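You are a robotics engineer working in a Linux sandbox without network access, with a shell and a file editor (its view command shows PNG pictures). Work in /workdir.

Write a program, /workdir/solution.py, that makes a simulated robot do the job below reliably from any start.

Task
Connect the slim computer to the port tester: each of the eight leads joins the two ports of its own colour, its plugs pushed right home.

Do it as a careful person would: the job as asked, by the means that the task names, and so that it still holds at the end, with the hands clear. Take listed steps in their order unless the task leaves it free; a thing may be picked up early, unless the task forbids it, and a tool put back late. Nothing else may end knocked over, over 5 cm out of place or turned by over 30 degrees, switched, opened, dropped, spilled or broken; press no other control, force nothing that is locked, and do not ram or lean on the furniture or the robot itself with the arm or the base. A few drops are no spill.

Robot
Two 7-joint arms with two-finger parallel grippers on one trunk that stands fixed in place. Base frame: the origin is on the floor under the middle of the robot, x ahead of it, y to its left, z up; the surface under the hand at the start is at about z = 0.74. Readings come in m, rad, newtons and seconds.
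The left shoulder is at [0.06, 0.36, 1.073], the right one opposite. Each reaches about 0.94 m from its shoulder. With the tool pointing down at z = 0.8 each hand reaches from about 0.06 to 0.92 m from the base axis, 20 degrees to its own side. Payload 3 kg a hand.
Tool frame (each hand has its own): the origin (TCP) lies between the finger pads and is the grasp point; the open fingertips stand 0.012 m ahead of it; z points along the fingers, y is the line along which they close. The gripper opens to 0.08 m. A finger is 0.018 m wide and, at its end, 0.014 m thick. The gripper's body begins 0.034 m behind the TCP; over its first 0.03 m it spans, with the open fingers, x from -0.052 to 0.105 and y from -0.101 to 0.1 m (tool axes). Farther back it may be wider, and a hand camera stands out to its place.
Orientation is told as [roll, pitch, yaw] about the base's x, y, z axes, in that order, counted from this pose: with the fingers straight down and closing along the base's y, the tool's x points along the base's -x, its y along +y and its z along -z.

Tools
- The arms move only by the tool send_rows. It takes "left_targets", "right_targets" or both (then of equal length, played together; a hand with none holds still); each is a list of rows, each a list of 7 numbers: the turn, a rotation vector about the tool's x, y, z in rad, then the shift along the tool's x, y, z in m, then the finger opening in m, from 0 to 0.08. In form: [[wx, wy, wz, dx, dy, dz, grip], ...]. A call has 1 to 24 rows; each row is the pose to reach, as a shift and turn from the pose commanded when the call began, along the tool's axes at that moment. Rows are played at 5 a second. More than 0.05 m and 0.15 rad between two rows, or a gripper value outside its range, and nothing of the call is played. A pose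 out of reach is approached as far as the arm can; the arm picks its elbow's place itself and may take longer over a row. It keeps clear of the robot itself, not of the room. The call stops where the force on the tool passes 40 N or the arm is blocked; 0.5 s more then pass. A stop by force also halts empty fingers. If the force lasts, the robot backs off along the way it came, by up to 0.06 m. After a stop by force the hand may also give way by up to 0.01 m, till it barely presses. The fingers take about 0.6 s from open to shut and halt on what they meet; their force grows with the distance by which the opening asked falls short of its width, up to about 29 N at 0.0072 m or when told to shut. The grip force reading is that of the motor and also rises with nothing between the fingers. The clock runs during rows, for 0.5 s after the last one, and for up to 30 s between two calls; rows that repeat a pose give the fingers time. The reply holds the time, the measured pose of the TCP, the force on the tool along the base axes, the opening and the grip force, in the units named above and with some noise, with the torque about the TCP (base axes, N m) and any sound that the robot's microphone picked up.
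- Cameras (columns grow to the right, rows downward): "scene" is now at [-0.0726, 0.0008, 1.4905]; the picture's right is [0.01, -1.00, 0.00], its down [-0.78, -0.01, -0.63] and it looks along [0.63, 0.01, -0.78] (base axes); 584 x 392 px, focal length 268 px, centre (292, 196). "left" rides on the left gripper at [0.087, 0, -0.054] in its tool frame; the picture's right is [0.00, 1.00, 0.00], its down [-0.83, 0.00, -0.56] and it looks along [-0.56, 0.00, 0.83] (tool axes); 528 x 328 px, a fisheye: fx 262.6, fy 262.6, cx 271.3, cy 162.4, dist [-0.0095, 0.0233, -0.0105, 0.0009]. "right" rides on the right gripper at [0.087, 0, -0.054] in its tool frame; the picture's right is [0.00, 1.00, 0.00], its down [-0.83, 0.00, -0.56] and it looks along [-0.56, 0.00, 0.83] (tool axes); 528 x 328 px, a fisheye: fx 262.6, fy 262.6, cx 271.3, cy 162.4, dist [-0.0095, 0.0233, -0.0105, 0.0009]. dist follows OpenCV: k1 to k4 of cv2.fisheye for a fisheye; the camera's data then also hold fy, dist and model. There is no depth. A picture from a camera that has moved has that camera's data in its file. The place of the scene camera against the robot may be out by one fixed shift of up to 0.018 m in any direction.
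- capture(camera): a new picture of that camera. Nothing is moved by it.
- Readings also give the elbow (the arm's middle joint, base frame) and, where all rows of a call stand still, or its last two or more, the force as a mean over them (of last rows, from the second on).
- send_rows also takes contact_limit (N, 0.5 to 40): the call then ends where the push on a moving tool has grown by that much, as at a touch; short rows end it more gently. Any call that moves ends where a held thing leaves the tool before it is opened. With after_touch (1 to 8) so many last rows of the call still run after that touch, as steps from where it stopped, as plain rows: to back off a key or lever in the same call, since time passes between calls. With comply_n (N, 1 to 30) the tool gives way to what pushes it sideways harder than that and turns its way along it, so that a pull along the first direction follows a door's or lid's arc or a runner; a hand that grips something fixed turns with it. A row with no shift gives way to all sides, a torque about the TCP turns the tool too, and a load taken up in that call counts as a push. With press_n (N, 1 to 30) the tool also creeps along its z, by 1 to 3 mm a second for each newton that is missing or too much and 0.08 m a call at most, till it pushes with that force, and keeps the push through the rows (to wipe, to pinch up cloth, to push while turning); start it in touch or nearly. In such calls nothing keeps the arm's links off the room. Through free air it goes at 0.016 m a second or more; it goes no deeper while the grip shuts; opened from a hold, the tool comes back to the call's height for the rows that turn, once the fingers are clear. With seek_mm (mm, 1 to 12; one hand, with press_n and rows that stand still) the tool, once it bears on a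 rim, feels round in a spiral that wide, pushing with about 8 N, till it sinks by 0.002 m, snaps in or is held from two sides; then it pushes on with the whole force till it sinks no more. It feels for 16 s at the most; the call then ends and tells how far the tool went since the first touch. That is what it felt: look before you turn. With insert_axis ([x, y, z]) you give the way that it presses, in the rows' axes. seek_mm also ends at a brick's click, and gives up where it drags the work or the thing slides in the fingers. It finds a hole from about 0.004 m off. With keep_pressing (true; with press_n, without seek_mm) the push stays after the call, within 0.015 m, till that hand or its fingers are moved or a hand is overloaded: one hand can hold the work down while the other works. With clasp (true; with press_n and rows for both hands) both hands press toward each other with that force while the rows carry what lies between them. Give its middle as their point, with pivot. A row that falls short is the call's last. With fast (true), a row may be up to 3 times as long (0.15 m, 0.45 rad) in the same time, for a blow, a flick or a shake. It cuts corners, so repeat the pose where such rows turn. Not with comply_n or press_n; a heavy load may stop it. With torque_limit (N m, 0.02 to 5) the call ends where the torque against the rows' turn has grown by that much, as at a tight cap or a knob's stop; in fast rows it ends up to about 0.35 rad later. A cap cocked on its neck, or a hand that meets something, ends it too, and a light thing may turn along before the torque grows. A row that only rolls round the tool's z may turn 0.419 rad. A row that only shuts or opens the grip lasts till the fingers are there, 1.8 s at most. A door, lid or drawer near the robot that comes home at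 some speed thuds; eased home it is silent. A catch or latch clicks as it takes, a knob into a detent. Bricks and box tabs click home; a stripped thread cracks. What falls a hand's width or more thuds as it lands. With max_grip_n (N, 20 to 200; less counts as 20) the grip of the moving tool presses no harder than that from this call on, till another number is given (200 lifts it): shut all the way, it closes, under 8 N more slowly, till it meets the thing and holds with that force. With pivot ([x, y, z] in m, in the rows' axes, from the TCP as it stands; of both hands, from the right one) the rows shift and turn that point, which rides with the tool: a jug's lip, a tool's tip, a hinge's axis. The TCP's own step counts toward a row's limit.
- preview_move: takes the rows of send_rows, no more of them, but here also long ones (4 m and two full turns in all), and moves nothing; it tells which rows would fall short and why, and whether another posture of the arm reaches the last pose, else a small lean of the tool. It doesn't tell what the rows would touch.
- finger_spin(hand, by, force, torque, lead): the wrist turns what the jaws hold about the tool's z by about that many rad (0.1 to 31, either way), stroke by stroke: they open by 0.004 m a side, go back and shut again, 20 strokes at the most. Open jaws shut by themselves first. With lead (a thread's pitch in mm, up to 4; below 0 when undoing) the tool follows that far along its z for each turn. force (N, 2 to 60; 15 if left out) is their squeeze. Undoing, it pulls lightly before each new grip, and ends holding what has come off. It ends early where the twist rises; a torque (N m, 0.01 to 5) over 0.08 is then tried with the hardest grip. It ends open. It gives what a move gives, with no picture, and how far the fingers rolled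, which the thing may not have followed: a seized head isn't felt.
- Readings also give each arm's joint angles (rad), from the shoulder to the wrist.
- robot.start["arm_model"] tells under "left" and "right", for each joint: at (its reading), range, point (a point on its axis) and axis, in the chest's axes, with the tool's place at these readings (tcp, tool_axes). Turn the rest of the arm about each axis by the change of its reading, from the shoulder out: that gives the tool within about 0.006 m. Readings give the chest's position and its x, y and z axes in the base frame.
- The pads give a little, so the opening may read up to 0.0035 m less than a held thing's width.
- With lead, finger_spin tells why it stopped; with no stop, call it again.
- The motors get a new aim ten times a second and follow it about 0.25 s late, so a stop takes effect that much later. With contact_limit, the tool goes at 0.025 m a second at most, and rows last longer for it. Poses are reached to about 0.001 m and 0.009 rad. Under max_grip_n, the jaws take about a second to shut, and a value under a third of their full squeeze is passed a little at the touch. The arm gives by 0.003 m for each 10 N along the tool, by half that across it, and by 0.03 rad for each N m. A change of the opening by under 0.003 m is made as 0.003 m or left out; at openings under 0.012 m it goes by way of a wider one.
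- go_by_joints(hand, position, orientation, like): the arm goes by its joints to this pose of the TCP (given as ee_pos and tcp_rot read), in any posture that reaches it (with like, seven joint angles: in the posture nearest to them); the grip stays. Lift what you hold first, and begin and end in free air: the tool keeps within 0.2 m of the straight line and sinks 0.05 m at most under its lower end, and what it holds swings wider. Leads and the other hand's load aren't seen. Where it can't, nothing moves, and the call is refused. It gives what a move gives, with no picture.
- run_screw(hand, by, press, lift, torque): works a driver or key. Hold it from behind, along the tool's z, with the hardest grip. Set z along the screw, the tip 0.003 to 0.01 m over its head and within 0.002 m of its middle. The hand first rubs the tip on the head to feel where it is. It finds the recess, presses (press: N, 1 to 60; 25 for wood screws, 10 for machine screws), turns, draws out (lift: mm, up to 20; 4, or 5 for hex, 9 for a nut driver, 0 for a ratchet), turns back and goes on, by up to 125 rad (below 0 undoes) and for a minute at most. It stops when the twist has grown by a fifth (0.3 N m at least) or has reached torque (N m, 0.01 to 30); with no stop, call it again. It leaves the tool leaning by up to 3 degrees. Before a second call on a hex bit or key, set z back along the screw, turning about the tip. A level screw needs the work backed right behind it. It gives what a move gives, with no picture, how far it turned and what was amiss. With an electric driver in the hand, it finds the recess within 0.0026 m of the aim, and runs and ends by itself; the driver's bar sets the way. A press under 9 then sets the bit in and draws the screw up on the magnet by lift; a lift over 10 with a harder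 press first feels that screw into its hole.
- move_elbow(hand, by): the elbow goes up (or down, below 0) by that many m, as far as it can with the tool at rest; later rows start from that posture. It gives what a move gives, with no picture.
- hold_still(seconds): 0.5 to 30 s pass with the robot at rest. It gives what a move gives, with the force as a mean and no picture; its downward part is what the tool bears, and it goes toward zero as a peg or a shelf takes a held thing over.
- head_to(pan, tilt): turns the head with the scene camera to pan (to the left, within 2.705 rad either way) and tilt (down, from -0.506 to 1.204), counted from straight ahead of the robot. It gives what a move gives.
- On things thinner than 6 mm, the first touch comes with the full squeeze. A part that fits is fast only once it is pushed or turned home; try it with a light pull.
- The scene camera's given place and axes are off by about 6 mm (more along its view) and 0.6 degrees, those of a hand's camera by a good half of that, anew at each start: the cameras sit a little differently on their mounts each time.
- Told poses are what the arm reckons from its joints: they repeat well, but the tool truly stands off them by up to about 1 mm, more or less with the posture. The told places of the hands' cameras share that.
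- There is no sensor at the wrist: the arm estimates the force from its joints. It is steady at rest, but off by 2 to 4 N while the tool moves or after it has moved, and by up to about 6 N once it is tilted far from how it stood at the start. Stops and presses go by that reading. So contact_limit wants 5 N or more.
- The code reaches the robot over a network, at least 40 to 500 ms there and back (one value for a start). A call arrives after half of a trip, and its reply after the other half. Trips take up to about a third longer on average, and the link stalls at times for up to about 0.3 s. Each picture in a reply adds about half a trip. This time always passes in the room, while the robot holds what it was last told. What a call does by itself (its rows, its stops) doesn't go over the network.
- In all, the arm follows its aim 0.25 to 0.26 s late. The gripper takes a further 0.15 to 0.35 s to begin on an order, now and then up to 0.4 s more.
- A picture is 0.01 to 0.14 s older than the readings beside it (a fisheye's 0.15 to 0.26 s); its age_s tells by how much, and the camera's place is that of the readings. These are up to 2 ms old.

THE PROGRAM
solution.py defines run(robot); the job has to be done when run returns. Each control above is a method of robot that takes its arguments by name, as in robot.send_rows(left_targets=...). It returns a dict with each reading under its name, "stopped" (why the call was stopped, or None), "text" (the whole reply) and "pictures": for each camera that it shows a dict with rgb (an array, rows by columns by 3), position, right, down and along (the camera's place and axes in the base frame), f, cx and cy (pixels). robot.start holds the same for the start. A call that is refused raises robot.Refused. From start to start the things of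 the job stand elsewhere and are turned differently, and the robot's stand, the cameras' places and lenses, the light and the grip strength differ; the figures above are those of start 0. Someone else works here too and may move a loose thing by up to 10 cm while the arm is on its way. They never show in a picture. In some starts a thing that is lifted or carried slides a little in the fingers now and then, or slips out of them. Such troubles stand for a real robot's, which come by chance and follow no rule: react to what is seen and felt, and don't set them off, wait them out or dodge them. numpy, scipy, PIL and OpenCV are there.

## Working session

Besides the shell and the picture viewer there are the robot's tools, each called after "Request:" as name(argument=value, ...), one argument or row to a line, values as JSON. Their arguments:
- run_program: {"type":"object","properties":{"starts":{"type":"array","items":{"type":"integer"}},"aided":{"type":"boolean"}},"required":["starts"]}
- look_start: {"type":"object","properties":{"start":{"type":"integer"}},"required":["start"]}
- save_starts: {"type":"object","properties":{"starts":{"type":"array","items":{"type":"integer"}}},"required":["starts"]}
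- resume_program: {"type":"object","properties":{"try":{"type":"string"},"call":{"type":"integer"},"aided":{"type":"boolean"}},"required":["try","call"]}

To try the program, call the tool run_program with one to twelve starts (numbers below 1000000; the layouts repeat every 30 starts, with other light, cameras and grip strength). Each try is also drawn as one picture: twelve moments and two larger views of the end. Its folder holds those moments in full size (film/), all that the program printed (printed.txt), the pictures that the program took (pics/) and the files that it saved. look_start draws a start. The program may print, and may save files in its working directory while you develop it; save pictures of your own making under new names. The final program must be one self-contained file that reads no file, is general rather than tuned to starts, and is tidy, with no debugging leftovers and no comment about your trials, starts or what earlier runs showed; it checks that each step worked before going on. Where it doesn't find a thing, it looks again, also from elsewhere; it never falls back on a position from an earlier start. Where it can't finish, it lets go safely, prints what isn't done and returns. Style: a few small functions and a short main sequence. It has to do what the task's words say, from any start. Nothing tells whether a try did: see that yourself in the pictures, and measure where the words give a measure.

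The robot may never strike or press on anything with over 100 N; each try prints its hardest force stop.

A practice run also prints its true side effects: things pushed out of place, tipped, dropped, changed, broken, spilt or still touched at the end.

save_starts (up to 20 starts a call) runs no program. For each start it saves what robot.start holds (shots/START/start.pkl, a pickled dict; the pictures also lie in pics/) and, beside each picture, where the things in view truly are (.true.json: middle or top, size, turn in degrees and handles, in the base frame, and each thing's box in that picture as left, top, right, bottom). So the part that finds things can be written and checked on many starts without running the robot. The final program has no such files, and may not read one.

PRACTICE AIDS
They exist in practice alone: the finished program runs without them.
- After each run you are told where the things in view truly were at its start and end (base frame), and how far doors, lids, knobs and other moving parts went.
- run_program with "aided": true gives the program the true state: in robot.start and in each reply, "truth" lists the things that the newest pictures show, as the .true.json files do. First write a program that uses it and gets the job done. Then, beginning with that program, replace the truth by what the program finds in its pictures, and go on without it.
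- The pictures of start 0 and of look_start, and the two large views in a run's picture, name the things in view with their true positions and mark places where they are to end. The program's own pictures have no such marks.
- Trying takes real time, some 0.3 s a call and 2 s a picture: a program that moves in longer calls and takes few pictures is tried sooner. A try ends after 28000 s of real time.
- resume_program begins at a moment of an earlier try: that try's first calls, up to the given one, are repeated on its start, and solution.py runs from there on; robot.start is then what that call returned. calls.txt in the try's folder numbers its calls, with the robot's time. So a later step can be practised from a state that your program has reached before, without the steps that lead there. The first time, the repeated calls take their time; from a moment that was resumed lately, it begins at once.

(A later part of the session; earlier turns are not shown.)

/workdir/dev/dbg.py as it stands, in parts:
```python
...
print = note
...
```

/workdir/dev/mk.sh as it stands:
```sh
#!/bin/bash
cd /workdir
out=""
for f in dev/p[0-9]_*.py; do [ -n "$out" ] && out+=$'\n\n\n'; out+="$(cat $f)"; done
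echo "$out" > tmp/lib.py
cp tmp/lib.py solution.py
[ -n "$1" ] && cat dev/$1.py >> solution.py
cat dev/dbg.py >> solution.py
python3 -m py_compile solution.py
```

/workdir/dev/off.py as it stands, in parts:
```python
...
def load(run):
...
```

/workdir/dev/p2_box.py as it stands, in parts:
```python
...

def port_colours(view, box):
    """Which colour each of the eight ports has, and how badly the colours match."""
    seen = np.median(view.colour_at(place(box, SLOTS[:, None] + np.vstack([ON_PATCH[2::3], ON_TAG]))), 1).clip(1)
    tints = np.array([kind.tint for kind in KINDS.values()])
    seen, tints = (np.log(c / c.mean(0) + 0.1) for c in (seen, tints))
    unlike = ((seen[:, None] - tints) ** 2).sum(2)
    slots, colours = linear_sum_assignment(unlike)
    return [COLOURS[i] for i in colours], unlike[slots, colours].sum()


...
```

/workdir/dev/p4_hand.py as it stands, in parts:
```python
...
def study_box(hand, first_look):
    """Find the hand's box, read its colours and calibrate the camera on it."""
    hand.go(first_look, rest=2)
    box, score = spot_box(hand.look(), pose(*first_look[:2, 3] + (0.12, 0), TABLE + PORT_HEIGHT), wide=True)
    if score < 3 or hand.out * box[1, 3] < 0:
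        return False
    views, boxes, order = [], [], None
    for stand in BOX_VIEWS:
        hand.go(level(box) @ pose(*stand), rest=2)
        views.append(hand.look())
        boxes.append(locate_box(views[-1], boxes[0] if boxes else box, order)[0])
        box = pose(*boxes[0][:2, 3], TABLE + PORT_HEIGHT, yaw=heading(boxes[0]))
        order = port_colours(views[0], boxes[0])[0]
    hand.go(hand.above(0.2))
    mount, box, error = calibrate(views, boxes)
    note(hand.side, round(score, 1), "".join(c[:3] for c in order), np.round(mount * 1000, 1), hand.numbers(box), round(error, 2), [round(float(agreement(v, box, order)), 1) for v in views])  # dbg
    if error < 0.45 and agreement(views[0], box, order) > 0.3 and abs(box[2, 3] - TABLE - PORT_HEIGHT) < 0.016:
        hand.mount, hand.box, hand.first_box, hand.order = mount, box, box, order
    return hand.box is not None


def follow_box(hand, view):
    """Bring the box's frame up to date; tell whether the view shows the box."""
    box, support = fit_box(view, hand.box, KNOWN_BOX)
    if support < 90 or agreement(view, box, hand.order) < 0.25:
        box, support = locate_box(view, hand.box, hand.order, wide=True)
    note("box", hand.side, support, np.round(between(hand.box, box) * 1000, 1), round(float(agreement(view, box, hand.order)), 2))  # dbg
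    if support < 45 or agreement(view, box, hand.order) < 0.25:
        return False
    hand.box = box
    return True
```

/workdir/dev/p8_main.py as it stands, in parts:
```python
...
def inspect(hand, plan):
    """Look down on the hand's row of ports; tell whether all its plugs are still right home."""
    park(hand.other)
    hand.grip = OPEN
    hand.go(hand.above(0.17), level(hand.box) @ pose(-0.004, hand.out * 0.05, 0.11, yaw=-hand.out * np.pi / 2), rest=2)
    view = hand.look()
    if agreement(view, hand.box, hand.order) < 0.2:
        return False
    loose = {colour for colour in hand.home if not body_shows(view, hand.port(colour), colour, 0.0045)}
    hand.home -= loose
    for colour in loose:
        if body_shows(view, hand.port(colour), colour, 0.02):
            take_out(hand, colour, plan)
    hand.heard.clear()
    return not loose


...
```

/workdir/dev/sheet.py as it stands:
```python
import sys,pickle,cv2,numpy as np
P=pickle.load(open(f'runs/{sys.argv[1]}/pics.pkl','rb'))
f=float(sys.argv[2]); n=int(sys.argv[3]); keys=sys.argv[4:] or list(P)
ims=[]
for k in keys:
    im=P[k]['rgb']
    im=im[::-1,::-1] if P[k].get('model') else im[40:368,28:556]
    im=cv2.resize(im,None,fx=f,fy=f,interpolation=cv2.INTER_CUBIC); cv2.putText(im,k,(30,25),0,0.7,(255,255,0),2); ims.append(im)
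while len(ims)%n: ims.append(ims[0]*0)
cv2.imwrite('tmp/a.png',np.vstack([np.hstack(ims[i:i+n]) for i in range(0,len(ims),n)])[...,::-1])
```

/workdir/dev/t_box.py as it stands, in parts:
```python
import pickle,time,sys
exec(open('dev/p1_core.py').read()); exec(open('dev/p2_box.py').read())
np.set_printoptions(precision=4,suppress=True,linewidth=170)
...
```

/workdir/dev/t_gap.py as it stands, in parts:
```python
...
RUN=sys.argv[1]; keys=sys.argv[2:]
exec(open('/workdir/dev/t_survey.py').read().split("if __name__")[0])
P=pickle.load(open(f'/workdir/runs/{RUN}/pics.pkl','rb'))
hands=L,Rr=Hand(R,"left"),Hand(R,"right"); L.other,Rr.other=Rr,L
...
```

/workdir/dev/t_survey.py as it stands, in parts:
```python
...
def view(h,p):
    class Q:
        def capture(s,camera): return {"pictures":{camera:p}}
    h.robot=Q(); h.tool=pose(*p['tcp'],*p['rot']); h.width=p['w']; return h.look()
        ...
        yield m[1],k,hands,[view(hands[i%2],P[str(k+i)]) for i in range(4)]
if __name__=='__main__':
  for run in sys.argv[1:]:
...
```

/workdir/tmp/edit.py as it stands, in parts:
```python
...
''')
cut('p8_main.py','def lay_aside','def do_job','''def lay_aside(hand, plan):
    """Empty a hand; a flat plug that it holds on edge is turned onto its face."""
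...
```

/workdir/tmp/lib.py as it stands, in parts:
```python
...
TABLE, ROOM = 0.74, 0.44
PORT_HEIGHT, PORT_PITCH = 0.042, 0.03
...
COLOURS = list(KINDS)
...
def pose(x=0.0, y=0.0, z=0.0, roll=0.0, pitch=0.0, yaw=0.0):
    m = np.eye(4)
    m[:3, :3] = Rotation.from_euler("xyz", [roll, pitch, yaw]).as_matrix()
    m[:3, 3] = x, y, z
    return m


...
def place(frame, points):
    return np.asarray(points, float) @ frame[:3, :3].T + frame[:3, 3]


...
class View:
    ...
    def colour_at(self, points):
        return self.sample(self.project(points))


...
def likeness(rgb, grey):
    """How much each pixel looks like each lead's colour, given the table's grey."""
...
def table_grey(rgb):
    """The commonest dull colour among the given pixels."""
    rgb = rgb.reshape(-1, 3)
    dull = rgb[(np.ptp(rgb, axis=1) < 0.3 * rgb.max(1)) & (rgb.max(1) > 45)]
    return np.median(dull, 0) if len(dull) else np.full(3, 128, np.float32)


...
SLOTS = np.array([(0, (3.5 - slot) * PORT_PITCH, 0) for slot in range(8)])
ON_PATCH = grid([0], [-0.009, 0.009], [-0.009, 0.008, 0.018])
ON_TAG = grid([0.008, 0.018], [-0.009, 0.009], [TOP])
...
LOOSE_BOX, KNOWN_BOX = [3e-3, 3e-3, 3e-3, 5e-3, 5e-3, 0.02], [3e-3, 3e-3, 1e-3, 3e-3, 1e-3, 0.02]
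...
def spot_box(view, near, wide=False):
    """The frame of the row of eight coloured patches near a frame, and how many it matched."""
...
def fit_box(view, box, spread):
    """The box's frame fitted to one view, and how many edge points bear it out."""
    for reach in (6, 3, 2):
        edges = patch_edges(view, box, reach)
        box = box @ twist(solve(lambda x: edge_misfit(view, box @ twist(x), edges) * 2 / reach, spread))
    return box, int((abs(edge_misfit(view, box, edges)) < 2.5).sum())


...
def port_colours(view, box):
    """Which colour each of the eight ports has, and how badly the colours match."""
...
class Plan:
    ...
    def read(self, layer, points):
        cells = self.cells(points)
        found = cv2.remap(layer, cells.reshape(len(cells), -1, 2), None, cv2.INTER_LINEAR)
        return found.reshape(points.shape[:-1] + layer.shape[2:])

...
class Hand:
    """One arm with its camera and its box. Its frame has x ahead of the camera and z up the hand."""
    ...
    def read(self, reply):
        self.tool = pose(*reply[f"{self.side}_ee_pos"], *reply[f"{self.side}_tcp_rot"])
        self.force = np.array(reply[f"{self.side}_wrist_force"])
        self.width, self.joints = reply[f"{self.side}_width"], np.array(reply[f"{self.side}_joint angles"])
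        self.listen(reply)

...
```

```bash
cd /workdir; python3 dev/jobs.py 037_start100 037_start101 | grep -v -E "^ +[0-9]+ (left|right|table|overlap)" | cut -c1-250 | sed 's/stopped in row/stop/g; s/the force on the tool changed by as muc[h]*/soft/g; s/the force on the tool passed its limit[ a]*/HARD/g' | head -120
```

```text
== 037_start100
50 p22 Rgre rake 3.8: fit0.81 rake len0.092
72 p30 Rblu move 1.35: fit0.89 move(1.35 b6) w15.1 put
94 p36 Lblu rake 3.8: fit0.87 rake len0.047
116 p44 Lblu insert 1.0: fit0.9 insert(1.0 b23) <stop 7 (left hand): soft> dn1.6 w14.9
125 p46 Rblu insert 0.0: fit0.9 insert(0.0 b23) <stop 6 (right hand): soft> dn6.6 put
152 p54 Rgre insert 1.71: fit0.77 up[4.5, 3.4] insert(1.45 b21) w8.6
162 p56 Lgre insert 0.03: fit0.81 insert(0.16 b25 p0.17) w8.5 e0.6/0.091 x4.2 e-0.3/0.008 OK0.8 regrip 0.0086 regrip2 0.0086 w9.0 e0.0/0.089 x5.0 regrip 0.0086 regrip2 0.0086 w9.0 BOXr155[2.4, 1.3, -0.3, -18.8] e0.0/0.119 ~ x2.2 <stop 4 (ri
301 p70 Rgre insert 0.8: fit0.81 insert(0.8 b21) w8.6 e0.4/0.074 ~ x1.3 regrip 0.0086 regrip2 0.0086 w9.0 e0.2/0.115 ~ x0.6 regrip 0.0088 regrip2 0.0088 w8.8 e0.1/0.089 ~ x1.2 <stop 4 (right hand): HARD> p
427 p83 Rgre move 1.2: fit0.82 move(1.2 b21) w8.6 <stop 4 (right hand): soft> put
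448 p89 Rgre insert 1.6: fit0.83 insert(1.6 b21) w8.6 e0.2/0.128 ~ x0.2 regrip 0.009 regrip2 0.009 w8.8 e0.0/0.082 ~ x0.5 regrip 0.009 regrip2 0.009 w8.8 e-0.6/0.126 ~ x0.2 put
572 p102 Rgre move 2.0: fit0.81 move(2.0 b21) w9.0 put
593 p108 Rgre insert 2.4: fit0.82 insert(2.4 b21) w8.6 e0.6/0.055 ~ x0.5 regrip 0.0086 regrip2 0.0086 w8.8 e-0.1/0.121 ~ x-0.7 ~ x-0.1 ~ x-0.8 ~ x-1.0 ~ x-0.1 regrip 0.0086 regrip2 0.0086 w8.8 e0.7/0.143 ~ x0.2 put
790 p126 Rgre move 2.8: fit0.82 move(2.8 b21) w8.6 put
811 p132 Rgre tug 2.66: tug 0.0029
830 p138 Rgre insert 3.2: fit0.81 insert(3.2 b21) w8.6 e-0.3/0.094 ~ x-0.3 ~ x0.5 regrip 0.0086 regrip2 0.0086 w9.0 e-0.3/0.119 ~ x0.3 regrip 0.0086 regrip2 0.0086 w9.0 e-0.5/0.127 ~ x-0.1 ~ x0.4 <stop 4 (right hand): the force on the tool 
989 p153 Rgre tug 3.46: tug 0.0027
1008 p159 Rgre move 3.6: fit0.82 up[-0.2, 4.9] move(3.6 b21) w8.8 <stop 4 (right hand): HARD> put
1030 p165 Rgre insert 4.0: fit0.81 insert(4.0 b21) w8.6 e-0.3/0.061 ~ x-0.2 ~ x0.1 regrip 0.0085 regrip2 0.0086 w8.8 e-0.5/0.104 ~ x-0.5 ~ x-0.4 ~ x-0.4 ~ x-0.9 ~ x-0.4 regrip 0.0086 regrip2 0.0086 w8.8 e-0.7/0.115 ~ x-0.1 ~ x0.1 put
1261 p185 Rgre move 4.4: fit0.81 up[-1.4, 2.4] move(4.4 b21) w8.8 put
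1283 p191 Rgre tug 4.5: tug 0.0031
1301 p197 Rgre insert 5.8: fit0.8 move(5.56 b1) w8.8 put
1331 p207 Rgre insert 4.8: fit0.82 up[1.4, 6.3] insert(4.8 b21) w8.6 e-1.1/0.07 ~ x3.0 regrip 0.0086 regrip2 0.0086 w8.8 e-1.7/0.105 ~ x1.6 regrip 0.0086 regrip2 0.0086 w8.8 e-2.1/0.16 ~ x1.7 put
1468 p224 Rgre insert 5.6: fit0.81 up[0.3, 4.6] insert(5.6 b21) w8.8 e0.4/0.089 ~ x-0.5 ~ x-0.2 ~ x-0.6 ~ x-0.7 x-13.0 regrip 0.0095 regrip2 0.0086 w9.0 e-0.5/0.177 ~ x0.4 regrip 0.0086 regrip2 0.0086 w9.0 e-0.9/0.115 ~ x-0.1 ~ x0.4 put
1680 p247 Rgre move 6.0: fit0.81 up[0.2, 4.7] move(6.0 b21) w8.8 put
1707 p257 Rgre insert 6.4: fit0.81 up[-0.1, 4.4] insert(6.4 b21) w8.8 e0.4/0.106 ~ x-0.6 ~ x-0.3 ~ x-0.7 ~ x-0.6 ~ x-0.5 regrip 0.0095 regrip2 0.0086 w9.0 e-0.0/0.114 ~ x-0.6 ~ x-0.1 ~ x-0.8 ~ x-0.9 ~ x-0.3 regrip 0.0086 regrip2 0.0086 w8.8 e-0.5/0.1
2005 p285 Rgre tug 6.62: <stop 12 (right hand): the force on the tool changed by as mu> tug 0.0029 <stop 11 (right hand): the force on the tool changed by as mu>
2024 p292 Rgre tug 5.86: <stop 12 (right hand): the force on the tool changed by as mu> tug 0.0 <thud> BOXl180[-10.5, -18.3, 1.0, 83.2]
2039 p298 Lblu insert 1.92: fit0.88 insert(1.86 b27) dn1.8 w15.1
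2049 p300 Rblu insert 0.8: fit0.89 insert(0.8 b23) <stop 4 (right hand): soft> dn10.7 put BOXl164[-0.9, -0.3, -1.6, -0.4]
2081 p312 Rgre tug 7.17: tug 0.0029 <right hand out of reach, approached as far as the arm can: row 21 (row>
2103 p319 Lbla insert 0.0: fit0.83 insert(0.0 b25) w10.8
2113 p321 Rbla insert 0.0: fit0.86 insert(0.0 b25) w10.6 e0.6/0.129 OK1.7 e0.6/0.262 OK0.3
2166 p329 Rgre tug 7.54: <right hand out of reach, approached as far as the arm can: row 16 (row>
2177 p333 Lyel insert 1.73: fit0.84 roll0.2 insert(1.0 b20) w14.2
2186 p335 Ryel insert 0.0: fit0.86 insert(0.0 b20) w14.2 e-0.2/-0.007 OK-0.2 e0.5/0.006 OK-1.0
2242 p343 Rgre move 7.89: fit0.79 up[4.8, 0.5] move(7.89 b14) w8.8 put
2270 p353 Rgre insert 7.2: fit0.81 up[0.1, 5.5] insert(7.2 b20) w8.8 BOXr30[-5.0, 87.9, 1.4, 317.5] regrip 0.009 regrip2 0.009 w9.0
   2304 DROPPED right green (2, True)
2321 p367 Rgre move 8.89: NOWAY
2341 p377 Lpin insert 1.0: fit0.78 insert(1.0 b21) dn1.1 w8.5
2351 p379 Rpin insert 0.0: fit0.79 insert(0.0 b21) w8.6 e0.9/0.071 OK0.6 e0.6/0.099 OK-0.5
2413 p391 Lwhi insert 0.21: fit0.83 roll0.2 insert(0.21 b39) r5.8 w5.8
2424 p393 Rwhi insert 0.0: fit0.89 insert(0.0 b23) w15.1
   2438 DROPPED left white (4, False)
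 e1.5/-0.017 ~ OK-0.5
2471 p405 Lwhi tug 4.94: <stop 12 (left hand): soft> tug 0.0025 <pop>
   2504 shows white 0.0045 0.0
   2504 shows white 0.02 0.0
2517 p425 Rgre rake 10.36: fit0.05 move(11.46 b25) dn4.2
2545 p437 Rwhi move 2.23: fit0.81 up[6.7, 8.4] move(2.2 b23) w15.1 <stop 4 (right hand): soft> put
2575 p447 Rgre tug 9.69: <stop 12 (right hand): the force on the tool changed by as mu> tug 0.0
   2584 Not plugged in on the left: red, blue, white, orange
   2584 Not plugged in on the right: red, blue, white, green, orange
== 037_start101
50 p22 Rora rake 1.8: fit0.8 rake len0.092
71 p30 Lgre move 1.48: fit0.83 move(1.57 b21 p0.50) w8.9 put
92 p36 Rblu rake 0.8: fit0.88 rake len0.039
114 p44 Lblu rake 3.8: fit0.9 rake len0.067
135 p52 Rgre rake 3.8: fit0.82 rake len0.032
156 p60 Rgre insert 1.03: fit0.8 insert(1.03 b17) dn1.3 w8.9
165 p62 Lgre insert 0.0: fit0.83 insert(0.0 b21) w8.9 e0.8/0.015 OK0.7 e-1.8/-0.015 ~ OK0.5
221 p70 Rora insert 0.12: fit0.82 insert(0.06 b25) w8.9
231 p72 Lora insert 0.0: fit0.84 insert(0.0 b21) w9.1 e1.1/0.018 OK0.7 e0.6/0.022 x-13.6 x-13.3 ~ OK4.4 BOXl166[0.7, -2.2, 0.2, 16.6]
309 p82 Lred insert 0.0: fit0.91 insert(0.0 b23) w19.2
319 p84 Rred insert 0.0: fit0.91 insert(0.0 b23) w19.2 e-0.6/-0.005 OK0.1 <thud>
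   350 DROPPED right red (2, True)
362 p92 Rred tug 2.66: tug 0.0029
381 p98 Rred insert 0.8: fit0.89 insert(0.8 b23) w19.2 e0.6/0.015 OK0.0
415 p105 Lwhi insert 0.0: fit0.79 insert(0.0 b23) w15.4
425 p107 Rwhi insert 0.0: fit0.76 up[1.5, 2.3] insert(0.0 b23) w15.1 e-1.2/-0.002 OK0.4 e-0.4/0.012 OK0.5
475 p115 Lpin insert 0.0: fit0.79 insert(0.0 b21) w8.9
485 p117 Rpin insert 0.0: fit0.81 insert(0.0 b21) w8.9
   499 DROPPED left pink (4, False)
 e0.8/0.012 OK0.0
529 p125 Lpin tug 6.34: tug 0.0026 <stop 17 (left hand): soft>
547 p132 Lpin tug 3.46: <stop 12 (left hand): soft> tug 0.0
562 p138 Lpin tug 4.4: <stop 12 (left hand): soft> tug 0.0031 <stop 7 (left hand): soft>
586 p149 Lpin insert 1.8: fit0.38 NOWAY
606 p159 Lpin insert 2.6: fit0.36 move(3.0 b21) dn1.6 w5.5 <pop> put <pop, thud> BOXl164[-2.3, 17.2, -0.1, -58.0] BOXr5[-137.0, 119.8, 6.0, -134.7]
   633 shows white 0.0045 0.0
   633 shows white 0.02 0.0
 BOXr12[-142.7, 160.8, -3.8, -3.1]
644 p172 Lpin insert 1.69: fit0.78 up[-1.1, 2.8] insert(1.84 b14) w9.1 e-0.4/0.012 OK0.7 BOXr8[-139.6, 120.0, -1.6, -155.2]
687 p183 Lwhi move 1.38: fit0.83 move(2.2 b23) w15.1 put BOXl168[0.7, -0.8, 1.7, -0.9] BOXr8[-166.4, -55.9, -0.4, -230.5]
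715 p193 Lwhi insert 0.8: fit0.85 insert(0.8 b23) w15.4 e1.1/-0.005 OK-1.0 BOXr7[-167.3, -53.6, 0.3, -245.3]
753 p204 Lblu move 1.23: fit0.89 move(1.23 b19) w15.4 put BOXr6[-166.5, -54.1, -2.1, -226.6]
781 p214 Rblu insert 1.0: fit0.87 insert(1.0 b23) <stop 4 (right hand): HARD> BOXr8[-165.7, 149.5, -2.8, 135.2]
806 p224 Rblu insert 1.8: fit0.88 insert(1.8 b23) <stop 4 (right hand): HARD> BOXr13[-11.6, 191.8, 0.2, 123.6]
832 p234 Rblu move 2.2: fit0.88 move(2.2 b23) <stop 4 (right hand): soft> dn20.5 BOXr8[-30.0, 201.3, -3.4, -385.0]
860 p246 Rblu insert 2.6: fit0.87 insert(2.6 b23) <stop 4 (right hand): HARD> BOXr23[-6.4, 125.3, 2.9, 118.7]
886 p256 Rblu move 3.0: fit0.89 move(3.0 b23) <stop 4 (right hand): HARD> BOXr15[-12.8, 186.6, 2.7, 136.2]
908 p266 Lbla insert 1.21: fit0.86 insert(1.21 b41) r6.0 w6.0
920 p268 Rbla insert 0.0: fit0.85 insert(0.0 b25) w10.8 e1.2/-0.009 OK3.0 BOXr32[0.5, 135.2, -0.2, 156.9] regrip 0.011 regrip2 0.011 w10.8 BOXr40[1.4, 135.0, -0.3, 166.8] regrip 0.011 regrip2 0.011 w10.8 BOXr27[1.0, 134.6, 0.4, 170.9] <stop
1011 p286 Rbla insert 0.8: fit0.87 up[0.7, 4.0] insert(0.8 b25) <stop 4 (right hand): HARD> BOXr5[-171.1, 151.9, 4.0, 189.1]
1033 p296 Rbla move 1.2: fit0.87 up[0.6, 3.8] move(1.2 b25) <stop 4 (right hand): HARD> BOXr8[-161.8, 122.2, -2.4, 167.8]
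1056 p306 Rbla insert 1.6: fit0.87 up[0.4, 3.7] insert(1.6 b25) <stop 4 (right hand): HARD> BOXr7[-166.8, -58.3, 4.3, -243.7]
1078 p316 Rbla move 2.0: fit0.87 up[0.8, 3.9] move(2.0 b25) <stop 4 (right hand): HARD> BOXr5[-166.0, -52.8, -3.9, -214.7]
1101 p326 Rbla insert 2.4: fit0.87 up[0.8, 4.0] insert(2.4 b25) <stop 4 (right hand): HARD> BOXr23[-6.5, 130.8, 1.2, 101.3]
1123 p336 Rbla move 2.8: fit0.88 up[1.0, 4.0] move(2.8 b25) <stop 4 (right hand): HARD> BOXr19[-7.4, 128.8, 2.3, 97.1]
1146 p346 Rbla insert 3.2: fit0.89 up[0.4, 3.5] insert(3.2 b25) <stop 4 (right hand): HARD> BOXr19[-5.4, 128.8, 2.0, 125.0]
1168 p356 Rbla move 3.6: fit0.87 up[0.9, 4.2] move(3.6 b25) <stop 4 (right hand): HARD> BOXr9[-164.9, -31.5, 7.6, -251.7]
1191 p366 Rbla tug 3.78: tug 0.0034 BOXr8[-36.5, 191.5, -1.9, -160.2]
1218 p376 Rbla insert 5.16: fit0.88 insert(5.0 b25) dn1.2 w10.8 BOXr38[0.5, 135.3, -0.8, 148.5] regrip 0.0113 regrip2 0.011 w11.0 BOXr31[0.1, 132.3, 0.8, 174.2] regrip 0.0113 regrip2 0.011 w11.0 BOXr26[1.1, 134.1, -0.2, 166.4] <stop 14 (rig
1292 p393 Rbla tug 3.46: <stop 4 (right hand): soft> tug 0.0 BOXr8[-161.3, 114.3, 3.5, 181.6]
1314 p403 Rbla tug 4.26: <stop 6 (right hand): soft> tug 0.0
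   1324 Not plugged in on the left: blue, yellow
   1324 Not plugged in on the right: black, blue, yellow
```

```bash
cd /workdir; head -3 runs/037_start100/log.txt | cut -c1-200; awk -F'[][ ]' '$2>=162 && $2<=300' runs/037_start100/log.txt | grep -v -E "  end |joints" | cut -c1-190 | head -130
```

```text
[20 t=30 p8] left 5.7 blaredbluwhiyelgrepinora [ 1.7  3.4  1.1  0.7 -3.5  4.8] [0.6112 0.1012 0.7813 0.0024 0.0054 0.0881] 0.14 [1.0, 0.9, 1.0, 1.0, 1.0, 0.8, 0.9]
[39 t=57 p16] right 5.6 greblublayelredpinwhiora [ 2.1  1.3  3.1 -3.   0.1  7.4] [ 0.5991 -0.1542  0.7818  0.0038  0.005  -0.1775] 0.17 [1.0, 0.8, 0.9, 0.9, 0.8, 0.8, 0.9]
[43 t=63 p18] table edge [ 0.2892 -0.0265  0.74    0.      0.      0.    ] 398.531
[162 t=250 p56] JOB left green insert 0.03
[166 t=255 p58] fit green 0.81 [0.5826 0.3458 0.7442] [-0.0001  0.0064  1.5147] 0.6 [-0.8 -0.7]
[166 t=255 p58] WAY ('insert', 0.16, 0.01, array([-0.025 ,  0.0098,  0.17  ]))
[169 t=261 p58] down [ 0.2 -0.4  0.8  0.3  3.  -1.7] [ 0.6 -0.1  1.3] [-0.452  0.614  0.438  2.264 -0.227  0.344  1.646]
[170 t=262 p58] took left green 0.0085 [ 0.0264 -0.0063 -0.0003 -0.168 ] [-0.2 -0.1  1.6]
[174 t=270 p59] box right 150 [-0.5 -0.  -0.5  2.   1.4  3.8] 0.82
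[174 t=270 p59]    edge 0.6 0.091 0.01
[176 t=272 p59]    push -16.0 [-15.7  -0.2  -0. ] [ 0.9 -0.7  1. ] 0.0086 0
[177 t=274 p59]    push -14.0 [-13.8  -0.1   0.1] [ 0.5 -0.8  0.9] 0.0086 0
[178 t=274 p59]    push -12.0 [-11.7   1.    0.3] [0.7 1.3 1.4] 0.0086 0
[179 t=275 p59]    push -10.0 [-10.    0.8   0.2] [0.  0.9 0.3] 0.0086 0
[180 t=276 p59]    push -8.0 [-7.9  0.6  0.1] [-0.7  2.2  0.4] 0.0086 0
[181 t=277 p59]    push -6.0 [-5.9  0.8  0.3] [-0.2  0.2  1.5] 0.0086 0
[182 t=278 p59]    push -4.0 [-3.9  0.7  0.1] [-0.4  2.1  2.1] 0.0086 0
[183 t=279 p59]    push -2.0 [-2.1  0.4 -0. ] [0.2 2.  1.7] 0.0086 0
[184 t=280 p59]    push -0.0 [-0.3  0.6 -0. ] [0.4 3.  1. ] 0.0086 0
[185 t=281 p59]    push 2.0 [ 0.4  0.6 -0.4] [-2.5  2.4  1.7] 0.0086 0
[186 t=282 p59]    push 4.0 [ 0.5  0.7 -0.4] [-8.8  1.   2.5] 0.0086 0
[187 t=283 p59]    push 6.0 [ 1.   1.2 -0.2] [-13.2  -0.5   3.9] 0.0086 0
[188 t=284 p59]    push 8.0 [2.4 1.7 0.2] [-12.9   0.3   1.6] 0.0086 0
[189 t=285 p59]    push 10.0 [4.2 2.1 0.6] [-13.4   1.2   1.3] 0.0086 0
[190 t=286 p59] pushed right green (0, 0) 4.2 set()
[194 t=293 p60] box left 165 [ 0.2  1.4  0.7  1.9 -0.5  1.7] 0.74
[194 t=293 p60]    edge -0.3 0.008 0.02
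[196 t=296 p60]    push -16.0 [-16.1  -0.3  -0.1] [-0.6 -0.6  0.2] 0.0085 0
[197 t=297 p60]    push -14.0 [-14.3  -0.1   0.3] [-0.1  0.3  0.8] 0.0085 0
[198 t=298 p60]    push -12.0 [-12.5  -0.4  -0.1] [-0.5  0.4  1.2] 0.0085 0
[199 t=299 p60]    push -10.0 [-10.7  -0.1   0.5] [-2.7 -1.4  1. ] 0.0085 0
[200 t=300 p60]    push -8.0 [-9.6 -0.3  0.3] [-4.5 -0.3  1.6] 0.0085 0
[201 t=301 p60]    push -6.0 [-8.7 -0.1  0.5] [-7.  -1.8 -1.3] 0.0085 0
[202 t=302 p60]    push -4.0 [-5.8  0.1  0.8] [-3.9 -1.1 -1.3] 0.0086 0
[203 t=303 p60]    push -2.0 [-5.1 -0.1  0.9] [-8.3  0.5  1.3] 0.0085 0
[204 t=304 p60]    push -0.0 [-4.1 -0.1  0.9] [-11.7  -0.7  -0. ] 0.0085 0
[205 t=305 p60]    push 2.0 [-3.6 -0.2  0.7] [-14.8   1.1   1. ] 0.0085 0
[206 t=306 p60]    reply: heard: snap
[206 t=306 p60]    push 4.0 [ 0.6 -0.3  0.8] [-8.4  0.  -0. ] 0.0085 0
[207 t=306 p60]    push 6.0 [ 0.8 -0.3  0.8] [-14.2   1.3   2. ] 0.0085 0
[208 t=308 p60] pushed left green (0, 0) 0.8 {'snap'}
[210 t=311 p60]    off [ 0.5 -1.3 -1.3]
[217 t=331 p60] regrip 0.0086 0.0086 [-0.1 -0.   0.   0.3 -2.   2.9] [-0.8 -1.3  2.3] [ 0.     0.742  1.023  2.1    1.365 -0.017 -0.681] [-0.028  0.087  0.358  2.642  1.365  0.651 -2.475]
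[222 t=339 p61] regrip2 0.0086 -0.0 [ 0.     0.742  1.025  2.1    1.365 -0.017 -0.681]
[224 t=341 p62] took right green 0.009 [ 0.0207 -0.0067  0.0049  0.0012] [ 0.8 -1.2  0.5]
[230 t=358 p63] box right 163 [  1.4   1.3   0.3   0.2   1.3 -13.8] 0.78
[230 t=358 p63]    edge 0.0 0.089 0.01
[232 t=360 p63]    push -16.0 [-16.    0.1  -0.3] [-0.2 -0.1  1.1] 0.009 0
[233 t=361 p63]    push -14.0 [-14.2   0.2  -0.2] [0.6 0.8 0.4] 0.009 0
[234 t=362 p63]    push -12.0 [-12.4   0.5  -0.1] [ 1.1  0.1 -0.1] 0.009 0
[235 t=363 p63]    push -10.0 [-10.    0.6  -0.1] [ 1.  -0.3  0.3] 0.009 0
[236 t=364 p63]    push -8.0 [-8.2  0.4 -0. ] [0.3 2.3 0.3] 0.009 0
[237 t=365 p63]    push -6.0 [-5.4  0.9 -0. ] [-0.1  0.3 -0.2] 0.009 0
[238 t=366 p63]    push -4.0 [-3.5  0.5 -0.1] [-1.   2.6  0.8] 0.009 0
[239 t=367 p63]    push -2.0 [-1.3  0.5 -0.2] [0.5 1.3 0.2] 0.009 0
[240 t=368 p63]    push -0.0 [-0.1  0.5 -0.2] [-1.2  2.   1.1] 0.009 0
[241 t=369 p63]    push 2.0 [ 0.7  0.6 -0.2] [-3.5  1.9  1.4] 0.009 0
[242 t=370 p63]    push 4.0 [ 0.8  0.7 -0.1] [-8.   0.9  0.9] 0.009 0
[243 t=371 p63]    push 6.0 [ 1.   0.8 -0.1] [-13.1  -0.6   2.2] 0.009 0
[244 t=372 p63]    push 8.0 [3.2 1.6 0.4] [-12.4   1.    1.2] 0.009 0
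[245 t=373 p63]    push 10.0 [5.  2.1 0.8] [-12.6   0.2   1.3] 0.009 0
[246 t=374 p63] pushed right green (0, 0) 5.0 set()
[253 t=394 p63] regrip 0.0086 0.009 [ 0.3 -0.  -0.1 -2.   2.9  0.8] [-1.2 -1.8  1. ] [-0.019  0.749  1.035  2.108  1.314 -0.01  -0.648] [ 0.572  0.099 -0.257  2.632  1.435  0.738 -2.524]
[258 t=402 p64] regrip2 0.0086 -0.0 [-0.021  0.75   1.037  2.11   1.318 -0.014 -0.651]
[260 t=404 p65] took right green 0.009 [ 0.0209 -0.0066 -0.0007 -0.0018] [ 0.5 -1.6  0.4]
[266 t=419 p66] box right 155 [  2.4   1.3  -0.3  -1.5  -0.9 -18.8] 0.79
[266 t=419 p66]    edge 0.0 0.119 0.01
[268 t=422 p66]    push -16.0 [-15.8   0.4   0.1] [0.6 0.1 0.6] 0.0088 0
[269 t=423 p66]    push -14.0 [-13.8   0.3  -0.1] [0.3 0.2 0.9] 0.0088 0
[270 t=424 p66]    push -12.0 [-11.7   1.1  -0.1] [0.8 1.3 0.8] 0.0088 0
[271 t=425 p66]    push -10.0 [-9.9  0.8 -0.1] [-0.5  2.8  0.8] 0.0088 0
[272 t=426 p66]    push -8.0 [-8.   0.6  0.1] [-0.1  2.8  1.4] 0.0088 0
[273 t=427 p66]    push -6.0 [-5.9  0.8  0. ] [0.1 2.  1.4] 0.0088 0
[274 t=428 p66]    push -4.0 [-4.3  0.8 -0.4] [-0.   2.6  0.8] 0.009 0
[275 t=429 p66]    push -2.0 [-2.5  0.6 -0.1] [-1.2  3.5  1.2] 0.009 0
[276 t=430 p66]    push -0.0 [-0.7  0.8 -0.3] [-1.   3.8  0.5] 0.009 0
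[277 t=430 p66]    push 2.0 [ 0.   0.8 -0.4] [-4.7  2.9  0.7] 0.009 0
[278 t=432 p66]    push 4.0 [ 0.1  0.9 -0.4] [-9.6  1.1  1.8] 0.0088 0
[279 t=432 p66]    push 6.0 [ 0.9  1.2 -0.3] [-12.2   1.4   1. ] 0.0088 0
[280 t=433 p66]    push 8.0 [1.9 1.3 0.2] [-14.3   0.1   1.9] 0.009 0
[281 t=434 p66]    push 9.8 [2.1 1.3 0.2] [-19.1  -3.    2.5] 0.009 1
[283 t=438 p66]    push 9.9 [2.2 1.4 0.1] [-19.4  -3.3   2.4] 0.009 2
[285 t=442 p66]    push 9.9 [2.2 1.4 0.1] [-19.3  -3.3   2.4] 0.009 3
[286 t=442 p66] pushed right green (0, 0) 2.2 set()
[290 t=453 p66]    reply: stopped in row 4 (right hand): the force on the tool changed by as much as was asked; the commanded pose now lies on the row's line, as far along as the tool got
[290 t=453 p66] put [ 0.3323 -0.3644  0.7521  0.      0.0018 -1.5708] [-0.5  0.1  0.2  3.   2.2 -5.2] 0.009
[294 t=466 p66] CHECKPOINT 294 [([0.001685, 0.003375, 0.001078, 0.00072, -0.003519, 0.004786], [0.611416, 0.10151, 0.78152, 0.002209, 0.004265, 0.088058], ['black', 'red', 'blue', 'white', '
[300 t=473 p70] box left 171 [-0.6 -0.4 -0.1  0.4 -0.1 -1. ] 0.87
[300 t=473 p70] box right 159 [  1.8   0.9   0.6  -0.7  -0.2 -10.4] 0.73
[300 t=473 p70] overlap left [-123.9 -129.5   -0.3   10. ]
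[300 t=473 p70] overlap right [ -97.3 -155.8    0.5   10. ]
```

```bash
cd /workdir; cat > dev/t_order.py <<'EOF'
import sys,re,glob
exec(open('/workdir/dev/t_survey.py').read().split("if __name__")[0])
for RUN in sys.argv[1:]:
    P=pickle.load(open(f'/workdir/runs/{RUN}/pics.pkl','rb'))
    for k0,side in ((0,'left'),(8,'right')):
        h=Hand(R,side); p=P[str(k0)]
        if p['side']!=side: continue
        v=view(h,p)
        box,score=spot_box(v,pose(*np.array(p['tcp'][:2])+(0.12,0),TABLE+PORT_HEIGHT),wide=True)
        v=view(h,P[str(k0+1)])
        near=spot_box(v,box)[0]
        out=[]
        for s in (-2,-1,0,1,2):
            b,sup=fit_box(v,near@pose(y=s*PORT_PITCH),LOOSE_BOX); o,mis=port_colours(v,b)
            rgb=v.colour_at(place(b,SLOTS[:,None]+np.vstack([ON_PATCH,ON_TAG]))); like=likeness(rgb,table_grey(v.rgb[20:200]))
            a=np.array([like[i,:,COLOURS.index(c)].mean() for i,c in enumerate(o)])
            out.append(f"{s}: {b[1,3]:.3f} n{sup} m{mis:.2f} a{np.sort(a)[:2].round(2)}")
        print(RUN,side,round(score,1),box[:2,3].round(3),' | '.join(out))
EOF
python3 dev/t_order.py 037_start100 037_start101 034_start92 034_start99; python3 dev/sheet.py 037_start100 1 3 8 9 10
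```

```text
Traceback (most recent call last):
  File "/workdir/dev/t_order.py", line 8, in <module>
    v=view(h,p)
  File "<string>", line 11, in view
  File "<string>", line 582, in look
  File "<string>", line 533, in listen
KeyError: 'text'
```

View /workdir/tmp/a.png

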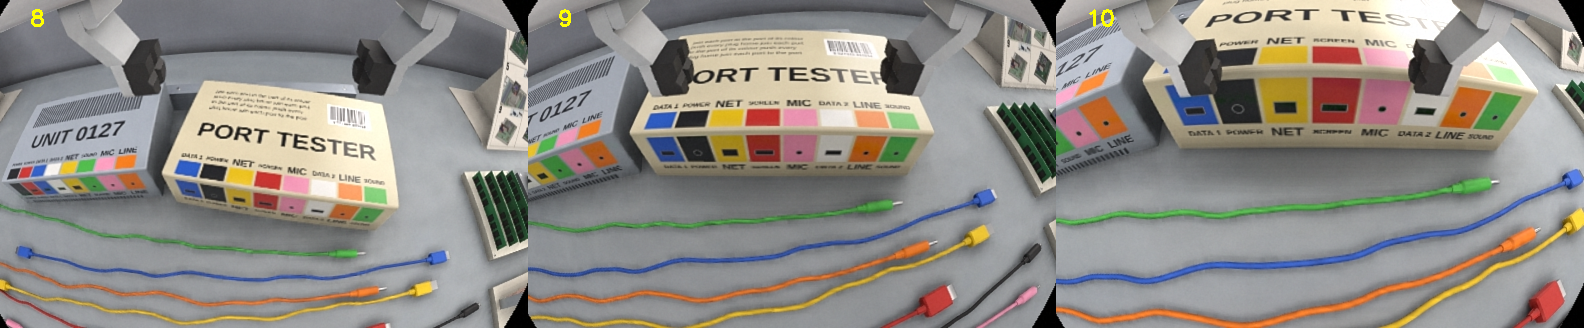

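```bash
cd /workdir; sed -i 's/return {"pictures":{camera:p}}/return {"pictures":{camera:p},"text":""}/' dev/t_survey.py; python3 dev/t_order.py 037_start100 037_start101 034_start92 034_start99
```

```text
037_start100 left 5.7 [0.608 0.102] -2: 0.040 n157 m2.55 a[0.   0.38] | -1: 0.070 n188 m1.66 a[0.38 0.52] | 0: 0.100 n210 m0.48 a[0.52 0.99] | 1: 0.130 n175 m1.62 a[0.   0.52] | 2: 0.160 n152 m1.60 a[0. 0.]
037_start100 right 5.6 [ 0.591 -0.187] -2: -0.244 n168 m3.94 a[0. 0.] | -1: -0.215 n201 m2.43 a[0.   0.56] | 0: -0.185 n223 m1.47 a[0.56 0.99] | 1: -0.156 n205 m1.27 a[0.   0.56] | 2: -0.126 n176 m1.26 a[0.   0.33]
037_start101 left 5.7 [0.693 0.162] -2: 0.103 n140 m2.33 a[0.   0.34] | -1: 0.133 n161 m2.02 a[0.33 0.4 ] | 0: 0.163 n191 m1.05 a[0.4  0.89] | 1: 0.192 n170 m1.76 a[0.  0.4] | 2: 0.222 n149 m1.71 a[0. 0.]
037_start101 right 5.2 [ 0.707 -0.135] -2: -0.195 n155 m2.89 a[0. 0.] | -1: -0.165 n174 m1.22 a[0.  0.4] | 0: -0.135 n200 m0.53 a[0.4 0.8] | 1: -0.105 n168 m0.78 a[0.  0.4] | 2: -0.075 n153 m1.22 a[0. 0.]
034_start92 left 6.0 [0.612 0.108] -2: 0.049 n148 m2.67 a[0.  0.4] | -1: 0.079 n168 m2.29 a[0.4  0.94] | 0: 0.109 n201 m1.56 a[0.94 1.  ] | 1: 0.139 n177 m1.75 a[0.   0.94] | 2: 0.169 n161 m1.61 a[0. 0.]
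034_start92 right 4.5 [ 0.599 -0.187] -2: -0.246 n100 m3.02 a[0. 0.] | -1: -0.216 n149 m1.62 a[0.   0.41] | 0: -0.187 n175 m1.07 a[0.44 0.56] | 1: -0.157 n150 m1.42 a[0.   0.44] | 2: -0.127 n68 m1.89 a[0. 0.]
034_start99 left 5.3 [0.728 0.197] -2: 0.138 n101 m2.41 a[0.  0.1] | -1: 0.168 n123 m2.26 a[0.   0.33] | 0: 0.198 n172 m1.61 a[0.33 0.86] | 1: 0.228 n197 m0.62 a[0.86 1.  ] | 2: 0.258 n170 m1.47 a[0.   0.86]
034_start99 right 4.1 [ 0.748 -0.081] -2: -0.137 n122 m2.98 a[0. 0.] | -1: -0.107 n153 m1.29 a[0.   0.76] | 0: -0.077 n188 m0.48 a[0.76 0.79] | 1: -0.047 n177 m0.67 a[0.   0.76] | 2: -0.017 n151 m1.20 a[0. 0.]
```

```bash
cd /workdir; cat > tmp/e1.py <<'EOF'
import sys; sys.path.insert(0,'/workdir/dev'); from ed import *
cut('p2_box.py', 'def port_colours', None, '''def port_likeness(view, box):
    """How much the patches of each port look like each colour."""
    rgb = view.colour_at(place(box, SLOTS[:, None] + np.vstack([ON_PATCH, ON_TAG])))
    return likeness(rgb, table_grey(view.rgb[20:200])).mean(1)


def port_colours(view, box):
    return [COLOURS[i] for i in linear_sum_assignment(-port_likeness(view, box))[1]]


def agreement(view, box, order):
    """How well each port shows its colour, from 0 to 1."""
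    return port_likeness(view, box)[range(8), [COLOURS.index(colour) for colour in order]]


def locate_box(view, near, order=None, wide=False):
    """The box's frame and its support, from a rough frame. Colours and edges settle which port is which."""
    near = spot_box(view, near, wide)[0]
    fits = [fit_box(view, near @ pose(y=slots * PORT_PITCH), LOOSE_BOX) for slots in range(-2, 3)]
    return max(fits, key=lambda fit: agreement(view, fit[0], order or port_colours(view, fit[0])).sum() + fit[1] / 50)
''')
sub('p4_hand.py', 'order = port_colours(views[0], boxes[0])[0]', 'order = port_colours(views[0], boxes[0])',
'[round(float(agreement(v, box, order)), 1) for v in views]', 'np.max([agreement(v, box, order) for v in views], 0).round(1)',
'''    if error < 0.45 and agreement(views[0], box, order) > 0.3 and abs(''', '''    colours_show = np.max([agreement(view, box, order) for view in views], 0).min() > 0.5
    if error < 0.45 and colours_show and abs(''',
'if support < 90 or agreement(view, box, hand.order) < 0.25:', 'if support < 90 or agreement(view, box, hand.order).mean() < 0.3:',
'round(float(agreement(view, box, hand.order)), 2)', 'round(float(agreement(view, box, hand.order).mean()), 2)',
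'if support < 45 or agreement(view, box, hand.order) < 0.25:', 'if support < 45 or agreement(view, box, hand.order).mean() < 0.3:')
sub('p8_main.py', 'agreement(view, hand.box, hand.order) < 0.2:', 'agreement(view, hand.box, hand.order).mean() < 0.2:')
EOF
python3 tmp/e1.py; dev/mk.sh e7
cat > dev/t_order.py <<'EOF'
import sys,re,glob
exec(open('/workdir/dev/t_survey.py').read().split("if __name__")[0])
for RUN in sys.argv[1:]:
    P=pickle.load(open(f'/workdir/runs/{RUN}/pics.pkl','rb'))
    for k0,side in ((0,'left'),(8,'right')):
        h=Hand(R,side); p=P[str(k0)]
        if p['side']!=side: continue
        v=view(h,p)
        box,score=spot_box(v,pose(*np.array(p['tcp'][:2])+(0.12,0),TABLE+PORT_HEIGHT),wide=True)
        v=view(h,P[str(k0+1)])
        near=spot_box(v,box)[0]
        out=[]
        for s in (-2,-1,0,1,2):
            b,sup=fit_box(v,near@pose(y=s*PORT_PITCH),LOOSE_BOX); o=port_colours(v,b)
            out.append((agreement(v,b,o).sum()+sup/50,agreement(v,b,o).sum(),sup,b,o))
        out.sort(key=lambda t:-t[0]); b,o=out[0][3:]; b2,o2=out[1][3:]
        vs=[view(h,P[str(k0+i)]) for i in range(1,8)]
        A=lambda b,o: np.max([agreement(v,fit_box(v,b,LOOSE_BOX)[0],o) for v in vs],0).min()
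        print(RUN,side,''.join(c[:2] for c in o),*[f"{t[1]:.1f}+{t[2]}" for t in out[:2]],f"min {A(b,o):.2f} vs {A(b2,o2):.2f}")
EOF
python3 dev/t_order.py 037_* 2>/dev/null; cd runs; python3 ../dev/t_order.py 037_* 034_* 033_* 029_* 024_* 018_* 017_*
```

```text
037_start100 left blreblwhyegrpior 7.5+210 6.9+188 min 0.83 vs 0.38
037_start100 right blblyerepiwhorgr 7.6+223 6.6+205 min 0.89 vs 0.00
037_start101 left blreblwhyegrpior 7.2+191 6.5+161 min 0.58 vs 0.33
037_start101 right blblyerepiwhorgr 6.9+200 6.0+174 min 0.48 vs 0.00
037_start120 left blreblwhyegrpior 7.3+203 6.6+173 min 0.72 vs 0.27
037_start120 right blblyerepiwhorgr 6.9+217 5.9+185 min 0.45 vs 0.00
037_start126 left blreblwhyegrpior 7.8+152 7.0+116 min 0.99 vs 0.42
037_start126 right blblyerepiwhorgr 7.4+208 6.4+181 min 0.71 vs 0.00
037_start127 left blreblwhyegrpior 7.5+139 7.0+123 min 0.92 vs 0.50
037_start127 right blblyerepiwhorgr 7.1+223 6.1+197 min 0.72 vs 0.00
037_start129 left blreblwhyegrpior 7.4+202 6.5+182 min 0.91 vs 0.31
037_start129 right blblyerepiwhorgr 7.0+195 6.0+170 min 0.54 vs 0.00
034_start92 left blreblwhyegrpior 7.9+201 7.3+168 min 1.00 vs 0.45
034_start92 right blblyerepiwhorgr 6.9+175 5.9+150 min 0.59 vs 0.00
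034_start97 left blreblwhyegrpior 7.5+212 6.9+177 min 0.90 vs 0.50
034_start97 right blblyerepiwhorgr 7.1+200 6.2+176 min 0.54 vs 0.00
034_start98 left blreblwhyegrpior 7.2+191 6.9+158 min 0.90 vs 0.40
034_start98 right blblyerepiwhorgr 7.0+205 6.1+184 min 0.56 vs 0.00
034_start99 left blreblwhyegrpior 7.9+197 7.2+172 min 1.00 vs 0.40
034_start99 right blblyerepiwhorgr 7.5+188 6.5+177 min 0.83 vs 0.00
033_start94 left blreblwhyegrpior 7.5+213 6.8+186 min 1.00 vs 0.43
033_start94 right blblyerepiwhorgr 7.1+195 6.1+170 min 0.61 vs 0.00
033_start95 left blreblwhyegrpior 7.6+171 7.3+138 min 0.99 vs 0.50
033_start95 right blblyerepiwhorgr 7.4+219 6.4+188 min 0.62 vs 0.00
029_start91 left blreblwhyegrpior 7.4+201 6.4+173 min 0.81 vs 0.00
029_start91 right blblyerepiwhorgr 7.3+215 6.3+187 min 0.57 vs 0.00
029_start93 left blreblwhyegrpior 7.4+140 6.7+124 min 0.73 vs 0.44
029_start93 right blblyerepiwhorgr 7.0+208 6.0+179 min 0.59 vs 0.00
024_start90 left blreblwhyegrpior 7.2+209 6.4+183 min 0.59 vs 0.19
024_start90 right blblyerepiwhorgr 6.8+196 5.8+180 min 0.41 vs 0.00
024_start96 left blreblwhyegrpior 7.3+174 6.6+141 min 0.70 vs 0.44
024_start96 right blblyerepiwhorgr 7.2+230 6.2+205 min 0.56 vs 0.00
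018_start60 left blreblwhyegrpior 7.2+238 6.6+193 min 0.81 vs 0.29
018_start60 right blblyerepiwhorgr 6.9+217 5.9+189 min 0.59 vs 0.00
018_start66 left blreblwhyegrpior 7.2+200 6.6+171 min 0.56 vs 0.43
018_start66 right blblyerepiwhorgr 6.9+196 5.9+165 min 0.44 vs 0.00
017_start60 left blreblwhyegrpior 7.2+212 6.6+173 min 0.75 vs 0.30
017_start60 right blblyerepiwhorgr 7.1+222 6.1+198 min 0.57 vs 0.00
017_start64 left blreblwhyegrpior 7.6+197 7.0+160 min 0.98 vs 0.47
017_start64 right blblyerepiwhorgr 6.9+226 5.9+190 min 0.60 vs 0.00
```

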